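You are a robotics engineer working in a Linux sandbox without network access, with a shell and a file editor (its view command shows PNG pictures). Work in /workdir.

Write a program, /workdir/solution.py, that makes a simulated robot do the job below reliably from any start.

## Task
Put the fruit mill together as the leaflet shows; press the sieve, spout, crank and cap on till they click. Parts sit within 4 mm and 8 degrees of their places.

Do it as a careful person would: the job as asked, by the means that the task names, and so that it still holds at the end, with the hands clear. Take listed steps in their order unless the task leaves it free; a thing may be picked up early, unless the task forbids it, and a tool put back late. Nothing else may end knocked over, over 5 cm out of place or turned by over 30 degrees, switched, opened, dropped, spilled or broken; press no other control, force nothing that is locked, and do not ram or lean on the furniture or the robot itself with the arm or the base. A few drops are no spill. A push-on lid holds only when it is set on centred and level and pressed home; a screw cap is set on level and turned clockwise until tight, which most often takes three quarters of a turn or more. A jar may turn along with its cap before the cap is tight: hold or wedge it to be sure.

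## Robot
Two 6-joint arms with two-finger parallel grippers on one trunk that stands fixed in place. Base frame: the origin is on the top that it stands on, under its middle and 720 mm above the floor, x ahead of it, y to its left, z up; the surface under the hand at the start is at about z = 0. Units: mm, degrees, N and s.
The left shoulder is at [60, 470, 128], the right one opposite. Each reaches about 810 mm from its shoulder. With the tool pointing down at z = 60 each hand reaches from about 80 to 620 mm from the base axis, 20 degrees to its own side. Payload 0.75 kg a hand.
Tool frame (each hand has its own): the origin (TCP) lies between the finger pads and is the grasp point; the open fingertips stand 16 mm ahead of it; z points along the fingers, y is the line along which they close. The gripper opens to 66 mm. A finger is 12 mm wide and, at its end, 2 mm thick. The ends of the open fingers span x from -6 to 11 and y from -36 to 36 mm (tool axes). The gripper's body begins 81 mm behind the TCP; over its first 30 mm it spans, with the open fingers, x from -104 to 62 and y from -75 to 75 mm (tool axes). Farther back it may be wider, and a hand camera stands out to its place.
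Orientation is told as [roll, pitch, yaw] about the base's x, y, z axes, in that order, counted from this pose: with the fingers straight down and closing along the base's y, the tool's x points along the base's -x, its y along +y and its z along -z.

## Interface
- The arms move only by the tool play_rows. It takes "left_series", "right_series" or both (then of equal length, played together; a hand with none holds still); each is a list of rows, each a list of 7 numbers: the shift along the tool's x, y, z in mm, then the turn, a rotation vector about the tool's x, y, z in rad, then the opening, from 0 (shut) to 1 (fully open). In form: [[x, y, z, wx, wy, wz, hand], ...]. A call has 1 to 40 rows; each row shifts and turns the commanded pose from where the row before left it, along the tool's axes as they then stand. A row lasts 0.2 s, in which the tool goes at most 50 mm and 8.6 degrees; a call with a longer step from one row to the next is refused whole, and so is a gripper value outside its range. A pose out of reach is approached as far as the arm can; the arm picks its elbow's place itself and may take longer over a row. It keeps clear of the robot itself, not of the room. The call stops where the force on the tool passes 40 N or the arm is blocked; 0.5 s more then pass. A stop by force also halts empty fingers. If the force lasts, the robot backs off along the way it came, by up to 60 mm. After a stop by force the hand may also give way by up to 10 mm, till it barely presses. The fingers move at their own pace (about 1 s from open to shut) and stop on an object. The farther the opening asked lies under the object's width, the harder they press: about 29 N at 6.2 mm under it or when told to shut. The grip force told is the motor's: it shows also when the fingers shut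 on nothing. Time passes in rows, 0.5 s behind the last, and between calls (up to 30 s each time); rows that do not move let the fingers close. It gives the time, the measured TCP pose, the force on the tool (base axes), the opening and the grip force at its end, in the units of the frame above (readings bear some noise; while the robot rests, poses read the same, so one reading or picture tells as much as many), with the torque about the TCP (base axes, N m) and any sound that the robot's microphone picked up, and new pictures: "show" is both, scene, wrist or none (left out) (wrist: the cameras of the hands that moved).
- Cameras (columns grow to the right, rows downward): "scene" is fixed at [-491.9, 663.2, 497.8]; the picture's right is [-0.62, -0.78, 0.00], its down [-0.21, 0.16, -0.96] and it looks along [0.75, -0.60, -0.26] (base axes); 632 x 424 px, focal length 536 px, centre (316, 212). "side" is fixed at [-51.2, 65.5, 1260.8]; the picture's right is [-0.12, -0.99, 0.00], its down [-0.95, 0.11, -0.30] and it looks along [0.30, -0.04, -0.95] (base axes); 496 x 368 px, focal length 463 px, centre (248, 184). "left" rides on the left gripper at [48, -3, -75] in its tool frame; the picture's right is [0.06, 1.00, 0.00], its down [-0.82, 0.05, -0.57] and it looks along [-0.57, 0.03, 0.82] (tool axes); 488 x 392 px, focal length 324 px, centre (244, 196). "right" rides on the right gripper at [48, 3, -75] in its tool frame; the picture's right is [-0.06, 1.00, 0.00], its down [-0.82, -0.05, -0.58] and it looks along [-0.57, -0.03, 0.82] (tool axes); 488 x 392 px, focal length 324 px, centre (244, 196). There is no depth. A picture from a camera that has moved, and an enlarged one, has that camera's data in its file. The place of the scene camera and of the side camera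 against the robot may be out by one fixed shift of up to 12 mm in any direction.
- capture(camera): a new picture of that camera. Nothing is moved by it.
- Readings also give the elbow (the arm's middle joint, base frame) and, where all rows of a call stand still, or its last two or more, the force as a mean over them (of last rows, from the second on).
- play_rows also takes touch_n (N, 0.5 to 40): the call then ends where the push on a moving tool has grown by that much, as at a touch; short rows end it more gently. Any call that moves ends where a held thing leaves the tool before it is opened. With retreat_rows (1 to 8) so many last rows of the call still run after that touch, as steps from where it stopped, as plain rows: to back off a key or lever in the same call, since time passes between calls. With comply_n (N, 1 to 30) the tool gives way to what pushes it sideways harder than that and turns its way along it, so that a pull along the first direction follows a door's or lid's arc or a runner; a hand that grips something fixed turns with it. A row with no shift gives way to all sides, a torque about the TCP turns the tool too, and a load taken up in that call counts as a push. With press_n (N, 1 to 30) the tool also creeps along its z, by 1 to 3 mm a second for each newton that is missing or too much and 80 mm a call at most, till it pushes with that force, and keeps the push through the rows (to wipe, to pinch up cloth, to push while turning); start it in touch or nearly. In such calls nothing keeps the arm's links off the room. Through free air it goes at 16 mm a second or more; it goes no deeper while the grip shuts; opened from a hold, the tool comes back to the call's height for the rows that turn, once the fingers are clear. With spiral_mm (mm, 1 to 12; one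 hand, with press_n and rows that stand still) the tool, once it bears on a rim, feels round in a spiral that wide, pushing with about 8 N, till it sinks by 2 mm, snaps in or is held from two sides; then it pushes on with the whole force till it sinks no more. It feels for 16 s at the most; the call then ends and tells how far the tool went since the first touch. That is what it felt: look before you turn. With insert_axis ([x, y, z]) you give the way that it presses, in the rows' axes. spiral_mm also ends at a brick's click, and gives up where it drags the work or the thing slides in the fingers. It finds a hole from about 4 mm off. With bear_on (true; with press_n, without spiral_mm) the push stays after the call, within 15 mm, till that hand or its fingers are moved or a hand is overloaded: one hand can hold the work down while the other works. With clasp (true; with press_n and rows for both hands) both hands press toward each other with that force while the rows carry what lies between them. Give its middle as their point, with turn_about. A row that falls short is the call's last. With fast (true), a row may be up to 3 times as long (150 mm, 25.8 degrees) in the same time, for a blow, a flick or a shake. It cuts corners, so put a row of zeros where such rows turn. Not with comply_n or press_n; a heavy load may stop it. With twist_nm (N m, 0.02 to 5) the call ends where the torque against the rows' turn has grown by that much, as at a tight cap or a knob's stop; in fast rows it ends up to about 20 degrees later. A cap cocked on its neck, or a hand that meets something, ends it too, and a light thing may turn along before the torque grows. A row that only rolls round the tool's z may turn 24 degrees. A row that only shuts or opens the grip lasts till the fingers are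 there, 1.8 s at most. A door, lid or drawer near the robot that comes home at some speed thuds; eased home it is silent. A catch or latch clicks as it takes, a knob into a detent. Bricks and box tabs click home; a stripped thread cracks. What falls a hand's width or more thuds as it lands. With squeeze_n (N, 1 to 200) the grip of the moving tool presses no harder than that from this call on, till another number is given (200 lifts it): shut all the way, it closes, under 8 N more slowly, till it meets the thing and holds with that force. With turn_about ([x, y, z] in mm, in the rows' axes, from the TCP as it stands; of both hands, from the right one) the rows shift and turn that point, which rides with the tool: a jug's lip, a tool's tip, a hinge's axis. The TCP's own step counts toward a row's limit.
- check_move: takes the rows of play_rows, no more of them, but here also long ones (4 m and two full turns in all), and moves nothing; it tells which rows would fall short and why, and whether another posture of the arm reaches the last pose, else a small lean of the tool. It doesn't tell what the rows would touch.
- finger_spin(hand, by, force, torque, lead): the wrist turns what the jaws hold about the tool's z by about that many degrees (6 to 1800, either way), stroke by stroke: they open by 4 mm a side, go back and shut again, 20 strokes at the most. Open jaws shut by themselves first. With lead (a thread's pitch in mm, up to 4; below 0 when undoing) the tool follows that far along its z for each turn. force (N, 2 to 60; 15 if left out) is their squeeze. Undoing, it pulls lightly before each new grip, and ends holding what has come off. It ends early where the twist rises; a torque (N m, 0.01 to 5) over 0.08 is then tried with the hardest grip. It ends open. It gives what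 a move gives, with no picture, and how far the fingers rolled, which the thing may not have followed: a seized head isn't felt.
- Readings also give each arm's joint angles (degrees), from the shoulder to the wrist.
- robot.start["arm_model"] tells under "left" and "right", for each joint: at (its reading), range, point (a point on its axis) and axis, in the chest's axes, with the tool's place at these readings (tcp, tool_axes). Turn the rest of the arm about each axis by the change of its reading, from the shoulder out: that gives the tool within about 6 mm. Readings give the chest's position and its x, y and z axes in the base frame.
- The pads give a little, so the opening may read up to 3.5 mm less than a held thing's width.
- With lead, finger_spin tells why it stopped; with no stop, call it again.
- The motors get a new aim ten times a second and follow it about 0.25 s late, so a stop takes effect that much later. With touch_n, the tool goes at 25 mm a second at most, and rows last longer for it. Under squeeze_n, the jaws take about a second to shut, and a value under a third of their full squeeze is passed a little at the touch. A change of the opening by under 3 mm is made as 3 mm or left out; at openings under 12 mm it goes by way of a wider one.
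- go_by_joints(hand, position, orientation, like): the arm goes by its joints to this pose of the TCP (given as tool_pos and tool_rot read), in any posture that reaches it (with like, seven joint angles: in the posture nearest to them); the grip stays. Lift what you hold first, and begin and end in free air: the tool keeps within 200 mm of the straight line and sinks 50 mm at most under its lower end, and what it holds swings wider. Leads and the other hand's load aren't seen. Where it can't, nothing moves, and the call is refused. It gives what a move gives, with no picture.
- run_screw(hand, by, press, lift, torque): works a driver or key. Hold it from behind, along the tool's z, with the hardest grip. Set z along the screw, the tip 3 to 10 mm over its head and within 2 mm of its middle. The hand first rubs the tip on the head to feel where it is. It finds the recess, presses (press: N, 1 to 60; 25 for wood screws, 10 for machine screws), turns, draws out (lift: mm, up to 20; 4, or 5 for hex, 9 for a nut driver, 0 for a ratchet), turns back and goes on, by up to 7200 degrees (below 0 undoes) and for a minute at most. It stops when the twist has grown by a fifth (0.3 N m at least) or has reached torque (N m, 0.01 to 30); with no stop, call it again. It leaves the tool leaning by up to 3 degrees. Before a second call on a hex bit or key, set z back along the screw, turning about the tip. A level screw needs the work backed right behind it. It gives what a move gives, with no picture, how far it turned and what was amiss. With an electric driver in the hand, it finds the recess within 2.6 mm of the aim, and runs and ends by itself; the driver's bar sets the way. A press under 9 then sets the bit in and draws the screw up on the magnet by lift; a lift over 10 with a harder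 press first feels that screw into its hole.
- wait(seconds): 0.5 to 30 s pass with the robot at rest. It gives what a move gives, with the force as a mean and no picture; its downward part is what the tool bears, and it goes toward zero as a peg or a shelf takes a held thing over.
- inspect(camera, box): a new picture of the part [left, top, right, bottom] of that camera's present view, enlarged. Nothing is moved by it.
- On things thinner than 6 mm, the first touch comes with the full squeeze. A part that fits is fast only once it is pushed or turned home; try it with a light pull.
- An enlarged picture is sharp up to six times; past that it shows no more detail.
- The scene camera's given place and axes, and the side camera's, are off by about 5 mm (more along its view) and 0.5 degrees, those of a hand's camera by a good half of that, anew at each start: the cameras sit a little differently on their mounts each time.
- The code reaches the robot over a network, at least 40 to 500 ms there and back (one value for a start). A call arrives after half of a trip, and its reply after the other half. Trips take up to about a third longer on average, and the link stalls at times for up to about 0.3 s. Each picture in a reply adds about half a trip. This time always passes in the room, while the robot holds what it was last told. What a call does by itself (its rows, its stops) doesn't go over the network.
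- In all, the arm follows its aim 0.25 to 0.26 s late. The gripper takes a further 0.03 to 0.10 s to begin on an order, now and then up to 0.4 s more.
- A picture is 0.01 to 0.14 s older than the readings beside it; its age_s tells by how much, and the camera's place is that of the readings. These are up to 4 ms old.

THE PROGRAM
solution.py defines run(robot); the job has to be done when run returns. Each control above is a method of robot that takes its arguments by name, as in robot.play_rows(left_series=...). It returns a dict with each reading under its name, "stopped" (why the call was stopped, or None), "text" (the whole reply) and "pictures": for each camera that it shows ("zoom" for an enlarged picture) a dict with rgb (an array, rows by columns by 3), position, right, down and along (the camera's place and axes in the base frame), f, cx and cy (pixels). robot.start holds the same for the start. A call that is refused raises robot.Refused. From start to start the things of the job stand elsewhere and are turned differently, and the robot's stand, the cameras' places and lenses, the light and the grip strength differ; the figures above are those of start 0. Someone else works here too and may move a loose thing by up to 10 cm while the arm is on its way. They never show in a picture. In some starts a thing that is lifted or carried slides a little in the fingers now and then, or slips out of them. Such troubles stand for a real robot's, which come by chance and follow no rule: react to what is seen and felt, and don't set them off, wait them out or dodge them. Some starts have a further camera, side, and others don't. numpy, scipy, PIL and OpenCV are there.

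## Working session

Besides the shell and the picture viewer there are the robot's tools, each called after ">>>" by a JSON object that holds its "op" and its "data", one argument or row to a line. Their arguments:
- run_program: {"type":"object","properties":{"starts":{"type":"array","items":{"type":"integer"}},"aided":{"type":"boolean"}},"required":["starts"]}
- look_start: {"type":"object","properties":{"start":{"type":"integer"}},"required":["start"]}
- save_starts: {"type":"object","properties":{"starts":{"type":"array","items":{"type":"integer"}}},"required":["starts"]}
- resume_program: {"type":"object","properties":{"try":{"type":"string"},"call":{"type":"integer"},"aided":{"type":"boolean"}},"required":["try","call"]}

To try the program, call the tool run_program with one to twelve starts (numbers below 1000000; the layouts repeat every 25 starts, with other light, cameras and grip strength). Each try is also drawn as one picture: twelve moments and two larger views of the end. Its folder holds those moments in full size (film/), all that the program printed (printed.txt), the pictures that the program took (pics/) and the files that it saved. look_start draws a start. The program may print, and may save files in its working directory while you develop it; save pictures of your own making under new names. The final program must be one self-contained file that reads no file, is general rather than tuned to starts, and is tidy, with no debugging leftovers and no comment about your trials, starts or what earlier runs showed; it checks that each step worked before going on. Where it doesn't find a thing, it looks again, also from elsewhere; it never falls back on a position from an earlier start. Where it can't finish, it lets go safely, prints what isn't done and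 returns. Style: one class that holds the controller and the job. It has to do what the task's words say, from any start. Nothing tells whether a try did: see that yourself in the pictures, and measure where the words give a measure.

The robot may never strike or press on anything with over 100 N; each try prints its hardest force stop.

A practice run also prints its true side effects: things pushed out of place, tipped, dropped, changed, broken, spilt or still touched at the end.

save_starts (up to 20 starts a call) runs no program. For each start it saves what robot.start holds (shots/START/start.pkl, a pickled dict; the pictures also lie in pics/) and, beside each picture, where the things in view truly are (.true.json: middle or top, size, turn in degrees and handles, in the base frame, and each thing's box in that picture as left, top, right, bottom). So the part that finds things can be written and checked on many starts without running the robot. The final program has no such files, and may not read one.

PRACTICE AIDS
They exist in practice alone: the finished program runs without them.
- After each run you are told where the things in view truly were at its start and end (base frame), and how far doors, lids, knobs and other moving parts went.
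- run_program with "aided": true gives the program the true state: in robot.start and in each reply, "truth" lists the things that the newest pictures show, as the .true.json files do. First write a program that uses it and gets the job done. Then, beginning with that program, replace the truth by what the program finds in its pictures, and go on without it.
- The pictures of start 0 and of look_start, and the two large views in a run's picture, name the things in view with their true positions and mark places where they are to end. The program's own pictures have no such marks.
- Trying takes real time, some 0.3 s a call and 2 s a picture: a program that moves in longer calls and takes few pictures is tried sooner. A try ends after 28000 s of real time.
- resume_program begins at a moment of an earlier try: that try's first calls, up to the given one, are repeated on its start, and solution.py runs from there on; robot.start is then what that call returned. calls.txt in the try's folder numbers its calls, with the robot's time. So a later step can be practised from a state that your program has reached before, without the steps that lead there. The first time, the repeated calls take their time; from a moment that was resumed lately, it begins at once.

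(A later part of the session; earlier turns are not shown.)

```bash
cd /workdir; cat src/a_geom.py src/b_vision.py src/b_vision2.py
```

```text
import re
import time
from types import SimpleNamespace as Bag

import cv2
import numpy as np
from scipy.spatial import ConvexHull
from scipy.spatial.transform import Rotation

# ---------------------------------------------------------------- rigid motions
EX, EY, EZ = np.eye(3)


def vec(*values):
    return np.array(values, float)


def unit(v):
    v = np.asarray(v, float)
    return v / np.maximum(np.linalg.norm(v, axis=-1, keepdims=True), 1e-12)


def norm(v):
    return float(np.linalg.norm(v))


def rotation(rotvec):
    return cv2.Rodrigues(np.asarray(rotvec, float))[0]


def rotvec(R):
    return Rotation.from_matrix(R).as_rotvec()


def about(axis, degrees):
    return rotation(unit(axis) * np.radians(degrees))


def angle(a, b):
    return float(np.degrees(np.arctan2(norm(np.cross(a, b)), np.dot(a, b))))


def swing(a, b):
    """The least rotation that takes direction a to direction b."""
    axis = np.cross(a, b)
    return about(axis if norm(axis) > 1e-9 else np.cross(a, EX + 0.3 * EY), angle(a, b))


def pose(p=(0, 0, 0), R=None):
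    T = np.eye(4)
    T[:3, 3] = p
    if R is not None:
        T[:3, :3] = R
    return T


def inverse(T):
    return pose(-T[:3, :3].T @ T[:3, 3], T[:3, :3].T)


def apply(T, points):
    return np.asarray(points, float) @ T[:3, :3].T + T[:3, 3]


def nudge(step, pivot):
    """The motion that turns by step[3:] (rad) about pivot and shifts by step[:3]."""
    R = rotation(step[3:])
    return pose(pivot + step[:3] - R @ pivot, R)


def nudge_between(A, B, pivot):
    """The step for which nudge(step, pivot) @ A is B."""
    D = B @ inverse(A)
    return np.r_[apply(D, pivot) - pivot, rotvec(D[:3, :3])]


def cross(a, b):
    a, b = np.broadcast_arrays(a, b)
    return np.stack([a[..., 1] * b[..., 2] - a[..., 2] * b[..., 1], a[..., 2] * b[..., 0] - a[..., 0] * b[..., 2],
                     a[..., 0] * b[..., 1] - a[..., 1] * b[..., 0]], -1)


def dots(a, b):
    return np.einsum('...i,...i', a, b)


# ---------------------------------------------------------------- solids and the edges that they show
def lathe(profile, at=None, weight=1.0):
    """A solid of revolution round z. Profile: (r, z[, edge weight]), anticlockwise in the r-z plane."""
    at = np.eye(4) if at is None else at
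    rz = np.array([p[:2] for p in profile], float)
    closed = np.allclose(rz[0], rz[-1])
    run = unit(np.diff(rz, axis=0))
    normal = np.c_[run[:, 1], -run[:, 0]]
    rims = []
    for i in range(0 if closed else 1, len(rz) - 1):
        w = weight * (profile[i][2] if len(profile[i]) > 2 else 1.0)
        r, z = rz[i]
        if w <= 0 or r <= 0:
            continue
        count = 4 * int(4.3 + r * 0.61)
        a = (np.arange(count) + 0.37 * i) * 2 * np.pi / count
        out = np.c_[np.cos(a), np.sin(a), 0 * a]
        n1, n2 = (out * n[0] + EZ * n[1] for n in (normal[i - 1], normal[i]))
        convex = run[i - 1, 0] * run[i, 1] - run[i - 1, 1] * run[i, 0] > 0
        rims.append(np.c_[out * r + EZ * z, cross(EZ, out), n1, n2, np.tile([convex, 0, w], (count, 1))])
    walls = []
    for i in range(len(run)):
        length = norm(rz[i + 1] - rz[i])
        if normal[i, 0] > 0.3 and length > 2.4:
            count = int(length / 2.63) + 1
            for t in (np.arange(count) + 0.5) / count:
                walls.append(np.r_[rz[i] + t * (rz[i + 1] - rz[i]), normal[i], weight])
    middle = (rz[:, 1].min() + rz[:, 1].max()) / 2
    return Bag(kind='lathe', at=at, back=inverse(at), rz=rz, rims=np.vstack(rims) if rims else np.zeros((0, 15)),
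               walls=np.array(walls).reshape(-1, 5), centre=apply(at, EZ * middle),
               radius=np.hypot(rz[:, 0], rz[:, 1] - middle).max())


def hull(points, weight=1.0, fillet=0.0, spacing=4.1, at=None):
    """A convex solid; its edges may be rounded."""
    at = np.eye(4) if at is None else at
    points = np.asarray(points, float)
    h = ConvexHull(points)
    rims = {}
    for f, (simplex, others) in enumerate(zip(h.simplices, h.neighbors)):
        for k, g in enumerate(others):
            i, j = sorted(np.delete(simplex, k))
            n1, n2 = sorted((h.equations[f, :3], h.equations[g, :3]), key=lambda n: tuple(n.round(3)))
            if n1 @ n2 < 0.94 and weight > 0:
                count = int(norm(points[j] - points[i]) / spacing) + 1
                t = (np.arange(count)[:, None] + 0.5) / count
                core = points[i] + t * (points[j] - points[i]) - fillet * (n1 + n2) / (1 + n1 @ n2)
                rest = np.r_[unit(points[j] - points[i]), n1, n2, 1, fillet, weight]
                rims[i, j] = np.c_[core, np.tile(rest, (count, 1))]
    planes = np.unique(h.equations.round(6), axis=0)
    planes[:, 3] += 0.5 * fillet
    centre = (points.min(0) + points.max(0)) / 2
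    return Bag(kind='hull', at=at, back=inverse(at), planes=planes, points=points,
               rims=np.vstack([rims[k] for k in sorted(rims)]) if rims else np.zeros((0, 15)),
               centre=apply(at, centre), radius=np.linalg.norm(points - centre, axis=1).max())


def block(xs, ys, zs, **options):
    return hull([(x, y, z) for x in xs for y in ys for z in zs], **options)


def cord(points, radius, weight=1.0):
    """A round bead laid along a curve."""
    points = np.asarray(points, float)
    centre = points.mean(0)
    return Bag(kind='cord', at=np.eye(4), back=np.eye(4), points=points, run=unit(np.gradient(points, axis=0)),
               r=np.broadcast_to(radius, len(points)), weight=weight, rims=np.zeros((0, 15)), centre=centre,
               radius=np.linalg.norm(points - centre, axis=1).max() + np.max(radius))


def placed(solid, T):
    return Bag(**{**vars(solid), 'at': T @ solid.at, 'back': inverse(T @ solid.at), 'centre': apply(T, solid.centre)})


def outline(solid, eye):
    """Points, tangents, weights (0 where turned away) and outward normals (0 on creases) of edges seen from eye."""
    eye = apply(solid.back, eye)
    e = solid.rims
    P, T, n1, n2 = e[:, :3], e[:, 3:6], e[:, 6:9], e[:, 9:12]
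    sight = unit(eye - P)
    f1, f2 = dots(n1, sight) > 0, dots(n2, sight) > 0
    limb = (f1 != f2) & (e[:, 12] > 0)
    side = unit(cross(T, sight))
    side *= np.sign(dots(side, n1 + n2))[:, None]
    P = P + e[:, 13:14] * np.where(limb[:, None], side, unit(n1 + n2))
    found = [(P, T, e[:, 14] * ((f1 & f2) | limb), side * limb[:, None])]
    if solid.kind == 'lathe' and len(solid.walls):
        r, z, nr, nz, w = solid.walls.T
        c = (r - nz * (eye[2] - z) / nr) / max(np.hypot(eye[0], eye[1]), 1e-6)
        for sign in (1, -1):
            a = np.arctan2(eye[1], eye[0]) + sign * np.arccos(np.clip(c, -1, 1))
            co, si = np.cos(a), np.sin(a)
            found.append((np.c_[r * co, r * si, z], np.c_[-nz * co, -nz * si, nr], w * (abs(c) < 0.98),
                          np.c_[nr * co, nr * si, nz]))
    if solid.kind == 'cord':
        sight = unit(eye - solid.points)
        side = unit(cross(solid.run, sight))
        for sign in (1, -1):
            found.append((solid.points + sign * side * solid.r[:, None], solid.run,
                          solid.weight * (abs(dots(sight, solid.run)) < 0.93), sign * side))
    P, T, W, N = (np.concatenate(x) for x in zip(*found))
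    R = solid.at[:3, :3].T
    return apply(solid.at, P), T @ R, W, N @ R


def shades(solid, points, eye):
    """Which of the points the solid hides from eye."""
    hidden = np.zeros(len(points), bool)
    way = eye - points
    t = np.clip(dots(solid.centre - points, way) / dots(way, way), 0, 1)
    near = np.flatnonzero(np.linalg.norm(points + t[:, None] * way - solid.centre, axis=1) < solid.radius)
    if not len(near):
        return hidden
    P = apply(solid.back, points[near])
    D = apply(solid.back, eye) - P
    with np.errstate(all='ignore'):
        if solid.kind == 'hull':
            height = P @ solid.planes[:, :3].T + solid.planes[:, 3]
            rate = D @ solid.planes[:, :3].T
            t = -height / rate
            enter = np.where(rate < 0, t, 0).max(1).clip(0)
            leave = np.where(rate > 0, t, 1).min(1).clip(None, 1)
            hidden[near] = enter < leave
        elif solid.kind == 'cord':
            D = unit(D)
            along = solid.points @ D.T - dots(P, D)
            square = dots(solid.points, solid.points)[:, None] - 2 * solid.points @ P.T + dots(P, P) - along ** 2
            hidden[near] = ((along > 0) & (square < solid.r[:, None] ** 2)).any(0)
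        else:
            (r0, z0), (r1, z1) = solid.rz[:-1].T[:, :, None], solid.rz[1:].T[:, :, None]
            flat = abs(z1 - z0) < 1e-6
            slope = np.where(flat, 0, (r1 - r0) / (z1 - z0))
            pp, pd, dd = dots(P[:, :2], P[:, :2]), dots(P[:, :2], D[:, :2]), dots(D[:, :2], D[:, :2])
            r, dr = r0 + slope * (P[:, 2] - z0), slope * D[:, 2]
            a, b = dd - dr * dr, pd - r * dr
            root = np.sqrt(b * b - a * (pp - r * r))
            t = (z0 - P[:, 2]) / D[:, 2]
            square = pp + 2 * t * pd + t * t * dd
            hit = flat & (t > 0) & (t < 1) & ((square - r0 * r0) * (square - r1 * r1) < 0)
            for t in ((-b + root) / a, (-b - root) / a):
                z = P[:, 2] + t * D[:, 2]
                hit |= ~flat & (t > 0) & (t < 1) & ((z - z0) * (z - z1) <= 0)
            hidden[near] = hit.any(0)
    return hidden


def concealed(bodies, points, eye):
    """Which of the points lie behind any of the bodies, given as (solids, pose)."""
    hidden = np.zeros(len(points), bool)
    for solids, T in bodies:
        back = inverse(T)
        P, e = apply(back, points), apply(back, eye)
        for solid in solids:
            rest = np.flatnonzero(~hidden)
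            hidden[rest] = shades(solid, P[rest], e)
    return hidden


# ---------------------------------------------------------------- pictures, and fitting solids to their edges
OPPONENT = np.array([[0.34, 0.4, 0.26], [0.8, -0.8, 0], [0.4, 0.4, -0.8]], np.float32)


def make_view(picture):
    axes = np.c_[picture['right'], picture['down'], picture['along']].astype(float)
    u, _, vt = np.linalg.svd(axes)
    rgb = np.asarray(picture['rgb'])[..., :3]
    smooth = cv2.GaussianBlur(rgb.astype(np.float32), (0, 0), 0.7)
    mixed = cv2.transform(np.sqrt(smooth + 6) * 20, OPPONENT)
    gx, gy = (cv2.Scharr(mixed, cv2.CV_32F, *d, scale=1 / 32) for d in ((1, 0), (0, 1)))
    noise = float(np.percentile(np.sqrt((gx * gx + gy * gy).sum(2))[::3, ::3], 30))
    return Bag(rgb=rgb, smooth=smooth, T=pose(picture['position'], u @ vt), f=float(picture['f']),
               centre=vec(picture['cx'], picture['cy']) - 0.5, size=vec(rgb.shape[1], rgb.shape[0]),
               gx=gx, gy=gy, floor=max(1.5, 2.0 * noise), mask=None, maps={}, hand=[], tone=None)


def project(view, points, T=None):
    c = apply(inverse(view.T if T is None else T), points)
    return view.centre + view.f * c[..., :2] / np.maximum(c[..., 2:], 1e-3), c[..., 2]


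def rays(view, pixels):
    xy = (np.asarray(pixels, float) - view.centre) / view.f
    return unit(np.concatenate([xy, np.ones(xy.shape[:-1] + (1,))], -1)) @ view.T[:3, :3].T


def at_height(view, pixels, z):
    d = rays(view, pixels)
    return view.T[:3, 3] + d * ((z - view.T[2, 3]) / np.minimum(d[..., 2:], -1e-6))


def in_picture(view, uv, depth, margin=3):
    """Which points lie in the picture and, if they are well past the fingertips, beside the fingers."""
    ok = (depth > 20) & (uv >= margin).all(-1) & (uv <= view.size - 1 - margin).all(-1)
    if view.mask is not None:
        at = np.where(ok[..., None], uv, 0).round().astype(int)
        ok &= ~view.mask[at[..., 1], at[..., 0]] | (depth < 115)
    return ok


def all_edges(bodies, eye):
    found = []
    for k, (solids, T) in enumerate(bodies):
        local = apply(inverse(T), eye)
        P, D, W, N = (np.concatenate(x) for x in zip(*(outline(s, local) for s in solids)))
        found.append((apply(T, P), D @ T[:3, :3].T, W, N @ T[:3, :3].T, np.full(len(W), k)))
    return [np.concatenate(x) for x in zip(*found)]


def visible_edges(view, bodies, others=(), margin=3):
    """The edges of the bodies that the view should show."""
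    eye = view.T[:3, 3]
    P, D, W, N, owner = all_edges(bodies, eye)
    uv, depth = project(view, P)
    sight = unit(eye - P)
    keep = np.flatnonzero((W > 0) & in_picture(view, uv, depth, margin) & (abs(dots(sight, D)) < 0.97))
    lifted = P[keep] + 0.12 * N[keep] + 0.6 * sight[keep]
    keep = keep[~concealed(list(bodies) + view.hand + list(others), lifted, eye)]
    return Bag(P=P[keep], D=D[keep], W=W[keep], N=N[keep], owner=owner[keep], index=keep)


def in_plane(view, P, D):
    """Pixels of edge points, their unit normals in the picture and the pixels moved per mm of shift."""
    R = view.T[:3, :3]
    c, d = (P - view.T[:3, 3]) @ R, D @ R
    z = np.maximum(c[:, 2:], 1.0)
    xy = c[:, :2] / z
    run = unit(d[:, :2] - xy * d[:, 2:])
    n = np.c_[run[:, 1], -run[:, 0]]
    return view.centre + view.f * xy, n, np.c_[n, -dots(n, xy)] @ R.T * (view.f / z)


def sample(image, points):
    points = points.astype(np.float32)
    return cv2.remap(image, points[..., 0], points[..., 1], cv2.INTER_LINEAR, borderMode=cv2.BORDER_REPLICATE)


def edge_marks(view, uv, n, reach, count=4):
    """Along each normal, the offsets and merits (0 to 1) of the best edges that run the same way."""
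    steps = np.arange(-np.ceil(reach) - 1, np.ceil(reach) + 1.01, 0.5)
    line = uv[:, None] + steps[:, None] * n[:, None]
    run = np.c_[-n[:, 1], n[:, 0]][:, None]
    gx, gy = (sum(sample(g, line + k * run) for k in (-1.5, 0, 1.5)) / 3 for g in (view.gx, view.gy))
    nx, ny = n[:, :1, None].astype(np.float32), n[:, 1:, None].astype(np.float32)
    across, along = gx * nx + gy * ny, gy * nx - gx * ny
    across, along = dots(across, across), dots(along, along)
    g = np.sqrt(across)
    a, b, c = g[:, :-2], g[:, 1:-1], g[:, 2:]
    merit = (across / (across + 8 * along + view.floor ** 2) * g / (g + 1.5 * view.floor))[:, 1:-1]
    merit = merit * ((b > a) & (b >= c))
    offset = steps[1:-1] + 0.25 * (a - c) / np.minimum(a - 2 * b + c, -1e-6) * (merit > 0)
    best = np.argsort(-merit, axis=1)[:, :count]
    return np.take_along_axis(offset, best, 1), np.take_along_axis(merit, best, 1)


def weigh(miss, merit, spread):
    """Each edge point's best mark and the trust in it."""
    score = merit / (1 + (miss / spread) ** 2) ** 2
    pick = score.argmax(1)[:, None]
    return np.take_along_axis(miss, pick, 1)[:, 0], np.take_along_axis(score, pick, 1)[:, 0]


def stiffness(shift, turn, R=None):
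    """The information matrix of a pose known to so many mm and degrees along or about the axes R."""
    R = np.eye(3) if R is None else R
    B = np.kron(np.eye(2), R)
    sigma = np.r_[np.broadcast_to(shift, 3), np.radians(np.broadcast_to(turn, 3))]
    return B @ np.diag(sigma ** -2.0) @ B.T


def settle(views, edges, prior, pivot, start=None, reaches=(6, 3, 2)):
    """The motion of the edges (one set per view) that lays them best on the pictures' edges."""
    M = np.eye(4) if start is None else start
    data = np.zeros((6, 6))
    for reach in reaches:
        lines = []
        for view, e in zip(views, edges):
            if len(e.P):
                uv, n, _ = in_plane(view, apply(M, e.P), e.D @ M[:3, :3].T)
                lines.append((view, e, uv, n) + edge_marks(view, uv, n, reach))
        for spread in (0.7 * reach, 0.5 * reach, 0.4 * reach):
            data, pull = np.zeros((6, 6)), np.zeros(6)
            centre = apply(M, pivot)
            for view, e, uv, n, offset, merit in lines:
                P = apply(M, e.P)
                now, _, gain = in_plane(view, P, e.D @ M[:3, :3].T)
                miss, trust = weigh(offset - dots(now - uv, n)[:, None], merit, spread)
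                J = np.c_[gain, cross(P - centre, gain)]
                Jw = J.T * (trust * e.W / (0.6 + spread) ** 2)
                data += Jw @ J
                pull += Jw @ miss
            step = np.linalg.solve(data + prior, pull - prior @ nudge_between(np.eye(4), M, pivot))
            M = nudge(step, centre) @ M
    return M, data


def backing(view, e, M=None, spread=1.0):
    """How well the picture bears out each edge point, from 0 to 1."""
    if not len(e.P):
        return np.zeros(0)
    M = np.eye(4) if M is None else M
    uv, n, _ = in_plane(view, apply(M, e.P), e.D @ M[:3, :3].T)
    return weigh(*edge_marks(view, uv, n, 2 * spread), spread)[1] * in_picture(view, uv, np.full(len(uv), 99), 1)


def edge_maps(view, blur):
    """For 12 directions, how near each pixel is to an edge that faces that way."""
    if blur not in view.maps:
        gx, gy = (cv2.GaussianBlur(g, (0, 0), 0.6) for g in (view.gx, view.gy))
        xx, yy, xy = dots(gx, gx), dots(gy, gy), dots(gx, gy)
        disc = cv2.getStructuringElement(cv2.MORPH_ELLIPSE, (2 * blur + 1,) * 2)
        maps = []
        for a in np.arange(12) * np.pi / 12:
            c, s = np.float32(np.cos(a)), np.float32(np.sin(a))
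            across = np.maximum(c * c * xx + 2 * c * s * xy + s * s * yy, 0)
            merit = across / (across + 8 * np.maximum(xx + yy - across, 0) + np.float32(4 * view.floor ** 2))
            merit = cv2.GaussianBlur(cv2.dilate(cv2.GaussianBlur(merit, (0, 0), 0.8), disc), (0, 0), 0.3 + 0.5 * blur)
            maps.append(merit - 0.7 * cv2.blur(merit, (15 + 8 * blur,) * 2))
        maps = np.array(maps)
        if view.mask is not None:
            maps[:, view.mask] = 0
        maps[:, [0, -1]] = maps[:, :, [0, -1]] = 0
        view.maps[blur] = maps
    return view.maps[blur]


def map_score(view, uv, n, weights, blur):
    """The sum of the edge maps under sets of points (the last but one axis of uv counts the points)."""
    facing = np.round(np.arctan2(n[..., 1], n[..., 0]) * 12 / np.pi).astype(int) % 12
    at = np.clip(uv + 0.5, 0, view.size - 1).astype(int)
    return edge_maps(view, blur)[facing, at[..., 1], at[..., 0]] @ weights


def thin(e, count):
    keep = np.unique(np.linspace(0, len(e.P) - 1, min(count, len(e.P))).astype(int))
    return Bag(**{k: v[keep] for k, v in vars(e).items()})


def peaks(scores, places, apart, count):
    """The indices of the best scores that lie apart from each other."""
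    scores, found = np.array(scores, float), []
    while len(found) < count and np.isfinite(scores.max()):
        found.append(int(scores.argmax()))
        scores[np.linalg.norm(places - places[found[-1]], axis=1) < apart] = -np.inf
    return found


def slide_over(view, e, reach, rolls=(0,), scales=(1,), count=4):
    """Motions of the edges, as the camera sees them, that bring them near the picture's edges."""
    e = thin(e, 260)
    uv, n, _ = in_plane(view, e.P, e.D)
    middle, eye = e.P.mean(0), view.T[:3, 3]
    centre = project(view, middle)[0]
    pace = 2 if reach < 30 else 3
    grid = np.mgrid[-reach:reach + 1:pace, -reach:reach + 1:pace].reshape(2, -1).T.astype(float)
    grid = grid[np.linalg.norm(grid, axis=1) <= reach + 1]
    cases = [(roll, scale) for roll in rolls for scale in scales]
    scores = []
    for roll, scale in cases:
        R = about(EZ, roll)[:2, :2]
        scores.append(map_score(view, (centre + scale * (uv - centre) @ R.T) + grid[:, None], n @ R.T, e.W, pace - 1))
    scores = np.array(scores)
    motions = []
    for k in peaks(scores.max(0), grid, 2.6 * pace, count):
        roll, scale = cases[scores[:, k].argmax()]
        sight = unit(middle - eye)
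        closer = nudge(np.r_[(middle - eye) * (1 / scale - 1), sight * np.radians(roll)], middle)
        R = swing(sight, rays(view, centre + grid[k]))
        motions.append((pose(eye - R @ eye, R), closer))
    return motions


def match(views, thing, T, prior, others=(), reach=0, rolls=(0,), scales=(1,), pivot=None):
    """Lays a thing, thought to be at T, on its edges. Reach: how many pixels off it may be."""
    pivot = apply(T, thing.middle) if pivot is None else pivot
    edges = [visible_edges(v, [(thing.solids, T)], others) for v in views]
    found = Bag(T=T, score=0.0, points=0, H=np.zeros((6, 6)), pivot=pivot)
    if sum(len(e.P) for e in edges) < 25:
        return found
    M = np.eye(4)
    if reach:
        few = [thin(e, 300) for e in edges]
        best = int(np.argmax([len(e.P) * v.f / norm(pivot - v.T[:3, 3]) for v, e in zip(views, edges)]))
        starts = [M] + [A @ B for A, B in slide_over(views[best], edges[best], reach, rolls, scales)]
        ends = [settle(views, few, prior, pivot, start, (7, 4, 3))[0] for start in starts]
        M = max(ends, key=lambda M: sum(backing(v, e, M, 1.5) @ e.W for v, e in zip(views, few)))
    for reaches in ((5, 3), (3, 2)):
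        edges = [thin(visible_edges(v, [(thing.solids, M @ T)], others), 700) for v in views]
        back = inverse(M)
        edges = [Bag(P=apply(back, e.P), D=e.D @ back[:3, :3].T, W=e.W) for e in edges]
        M, found.H = settle(views, edges, prior, pivot, M, reaches)
    found.T, found.pivot, found.points = M @ T, apply(M, pivot), sum(len(e.P) for e in edges)
    found.score = sum(backing(v, e, M) @ e.W for v, e in zip(views, edges)) / (sum(e.W.sum() for e in edges) + 8)
    return found


# Against the table's colour: the mean and spread of log(r / g) and log(b / g), and the range of log(g).
TINTS = dict(blue=(-0.3, 0.14, 0.25, 0.12, -9, 9), yellow=(0.16, 0.1, -1.1, 0.33, -9, 9), red=(0.95, 0.3, -0.06, 0.14, -9, 9),
             wood=(0.24, 0.08, -0.38, 0.1, -9, 9), white=(0, 0.06, -0.04, 0.07, 0.04, 9), steel=(0, 0.08, 0, 0.1, -9, 9),
             brass=(0.27, 0.12, -0.85, 0.25, -9, 9), rust=(0.75, 0.22, -0.25, 0.15, -9, 9),
             brown=(0.45, 0.13, -0.25, 0.12, -9, 9), black=(0, 0.15, 0, 0.18, -9, -0.55))
OPPOSITES = dict(bare='wood', dull='white')


def table_tone(views, places):
    """The logarithm of the table's colour, from the commonest grey at these places."""
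    found = []
    for view in views:
        uv, depth = project(view, places)
        found.append(np.log(sample(view.smooth, uv[None])[0][in_picture(view, uv, depth)] + 8))
    found = np.vstack(found)
    hue = found[:, ::2] - found[:, 1:2]
    centre = vec(0.03, -0.1)
    for width in (0.25, 0.15, 0.1, 0.07, 0.07):
        weight = np.exp(-dots(hue - centre, hue - centre) / width ** 2) * (found[:, 1] > np.log(60))
        centre = weight @ hue / (weight.sum() + 1e-9)
    return np.r_[centre[0], 0, centre[1]] + np.median(found[weight >= 0.5 * weight.max(), 1])


def tint_map(view, name):
    """How much each pixel looks like the tint, from 0 to 1."""
    if name in OPPOSITES:
        return 1 - tint_map(view, OPPOSITES[name])
    if name not in view.maps:
        r, g, b = np.moveaxis(np.log(view.smooth + 8) - view.tone.astype(np.float32), -1, 0)
        a0, sa, b0, sb, low, high = TINTS[name]
        like = np.exp(-(((r - g - a0) / sa) ** 2 + ((b - g - b0) / sb) ** 2) ** 2 / 12)
        like *= np.clip(0.5 + np.minimum(g - low, high - g) / 0.2, 0, 1)
        view.maps[name] = cv2.GaussianBlur(like.astype(np.float32), (0, 0), 1.0)
    return view.maps[name]


def shown_at(views, middles, radius, others):
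    """For each view, the indices of the places that it shows."""
    shown = []
    for view in views:
        uv, depth = project(view, middles)
        margin = view.f * radius / np.maximum(depth, 50)
        near = np.flatnonzero((depth > 0) & (abs(uv - view.centre) < view.size / 2 + margin[:, None]).all(1))
        shown.append(near[~concealed(others, middles[near], view.T[:3, 3])])
    return shown


def mean_over(views, shown, places, marks, value):
    """For each place, the mean of value(view, points, pixels) over marks and views; near views count most."""
    total, count = np.zeros(len(places)), np.zeros(len(places))
    for view, near in zip(views, shown):
        if len(near):
            points = places[near, None] + marks
            uv, depth = project(view, points)
            weight = in_picture(view, uv, depth) * np.minimum(view.f / np.maximum(depth, 50), 1.0) ** 2
            total[near] += dots(value(view, points, uv), weight)
            count[near] += weight.sum(1)
    return total / (count + 0.07 * len(marks))


def colour_score(views, thing, R, places, shown=None):
    """How well the pictures' colours fit the thing, turned by R, at each of the places (0 to 1)."""
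    shown = shown or [np.arange(len(places))] * len(views)

    def likeness(name, marks):
        return mean_over(views, shown, places, marks, lambda view, _, uv: sample(tint_map(view, name), uv))

    scores = [0.05 + 0.95 * likeness(name, marks @ R.T) for name, marks in thing.colours.items()]
    score = np.prod(scores, 0) ** (1 / len(scores))
    if thing.halo:
        score *= 1 - 0.8 * likeness(next(iter(thing.colours)), R @ thing.middle + band(thing.radius + 15, [0], 12))
    return score


def tinted(view, thing, T, others):
    """How much the thing's place in the view shows its chief colour (0 to 1; 1 where that tells nothing)."""
    name, marks = next(iter(thing.colours.items()))
    points = apply(T, marks)
    uv, depth = project(view, points)
    shown = in_picture(view, uv, depth) & ~concealed(view.hand + others, points, view.T[:3, 3])
    return sample(tint_map(view, name), uv[None])[0][shown].mean() if shown.sum() > 2 and name != 'white' else 1.0


def edge_score(views, thing, R, places, shown):
    """How well the edges that the thing shows from above fit the pictures, at each of the places."""
    P, D, W, _, _ = all_edges([(thing.solids, pose(R=R))], 900 * EZ)
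    keep = np.flatnonzero((W > 0.5) & (abs(D[:, 2]) < 0.9))
    keep = keep[~concealed([(thing.solids, pose(R=R))], P[keep] + EZ, 900 * EZ)]
    keep = keep[np.linspace(0, len(keep) - 1, 40).astype(int)]

    def nearness(view, points, uv):
        run = project(view, points + D[keep])[0] - uv
        facing = np.round(np.arctan2(-run[..., 0], run[..., 1]) * 12 / np.pi).astype(int) % 12
        at = np.clip(uv + 0.5, 0, view.size - 1).astype(int)
        return edge_maps(view, 3)[facing, at[..., 1], at[..., 0]]

    return mean_over(views, shown, places, P[keep], nearness).clip(0)


def candidates(views, thing, turns, places, count, others=(), by_edges=True):
    """The poses, resting on the table, that fit the pictures best."""
    offsets = [-EZ * (thing.corners @ R[2]).min() - vec(1, 1, 0) * (R @ thing.middle) for R in turns]
    name, marks = next(iter(thing.colours.items()))
    spread = np.vstack([marks @ R.T + offset for R, offset in zip(turns, offsets)])
    blur = Bag(colours={name: spread[::len(spread) // 30 + 1]}, middle=spread.mean(0), radius=thing.radius, halo=thing.halo)
    rough = colour_score(views, blur, np.eye(3), places, shown_at(views, places + blur.middle, thing.radius, others))
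    places = places[np.argsort(-rough)[:700]]
    shown = shown_at(views, places + blur.middle, thing.radius, others)
    poses, scores = [], []
    for R, offset in zip(turns, offsets):
        score = colour_score(views, thing, R, places + offset, shown)
        if by_edges:
            score *= 0.03 + edge_score(views, thing, R, places + offset, shown)
        for k in peaks(score, places, 0.5 * thing.radius, count):
            poses.append(pose(places[k] + offset, R))
            scores.append(score[k])
    ends = np.array([np.r_[apply(T, thing.middle), thing.radius * T[:3, 2], thing.radius * T[:3, 0] * (not thing.round)]
                     for T in poses])
    return [poses[k] for k in peaks(scores, ends, 0.5 * thing.radius, count)]


def floor_grid(xs, ys, pace):
    return patch(np.arange(*xs, pace), np.arange(*ys, pace), 0)


def around(places, middle, radius):
    return places[np.linalg.norm((places - middle)[:, :2], axis=1) < radius]


def best_views(views, thing, T, count, others=()):
    """The views that show most of a thing, and largest."""
    points, worth = apply(T, thing.corners[::len(thing.corners) // 40 + 1]), []
    for view in views:
        uv, depth = project(view, points)
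        shown = in_picture(view, uv, depth) & ~concealed(others, points, view.T[:3, 3])
        worth.append(shown.mean() ** 2 * view.f / max(depth.mean(), 100))
    return [views[k] for k in np.argsort(worth)[::-1][:count] if worth[k] > 0.15 * max(worth)]
```

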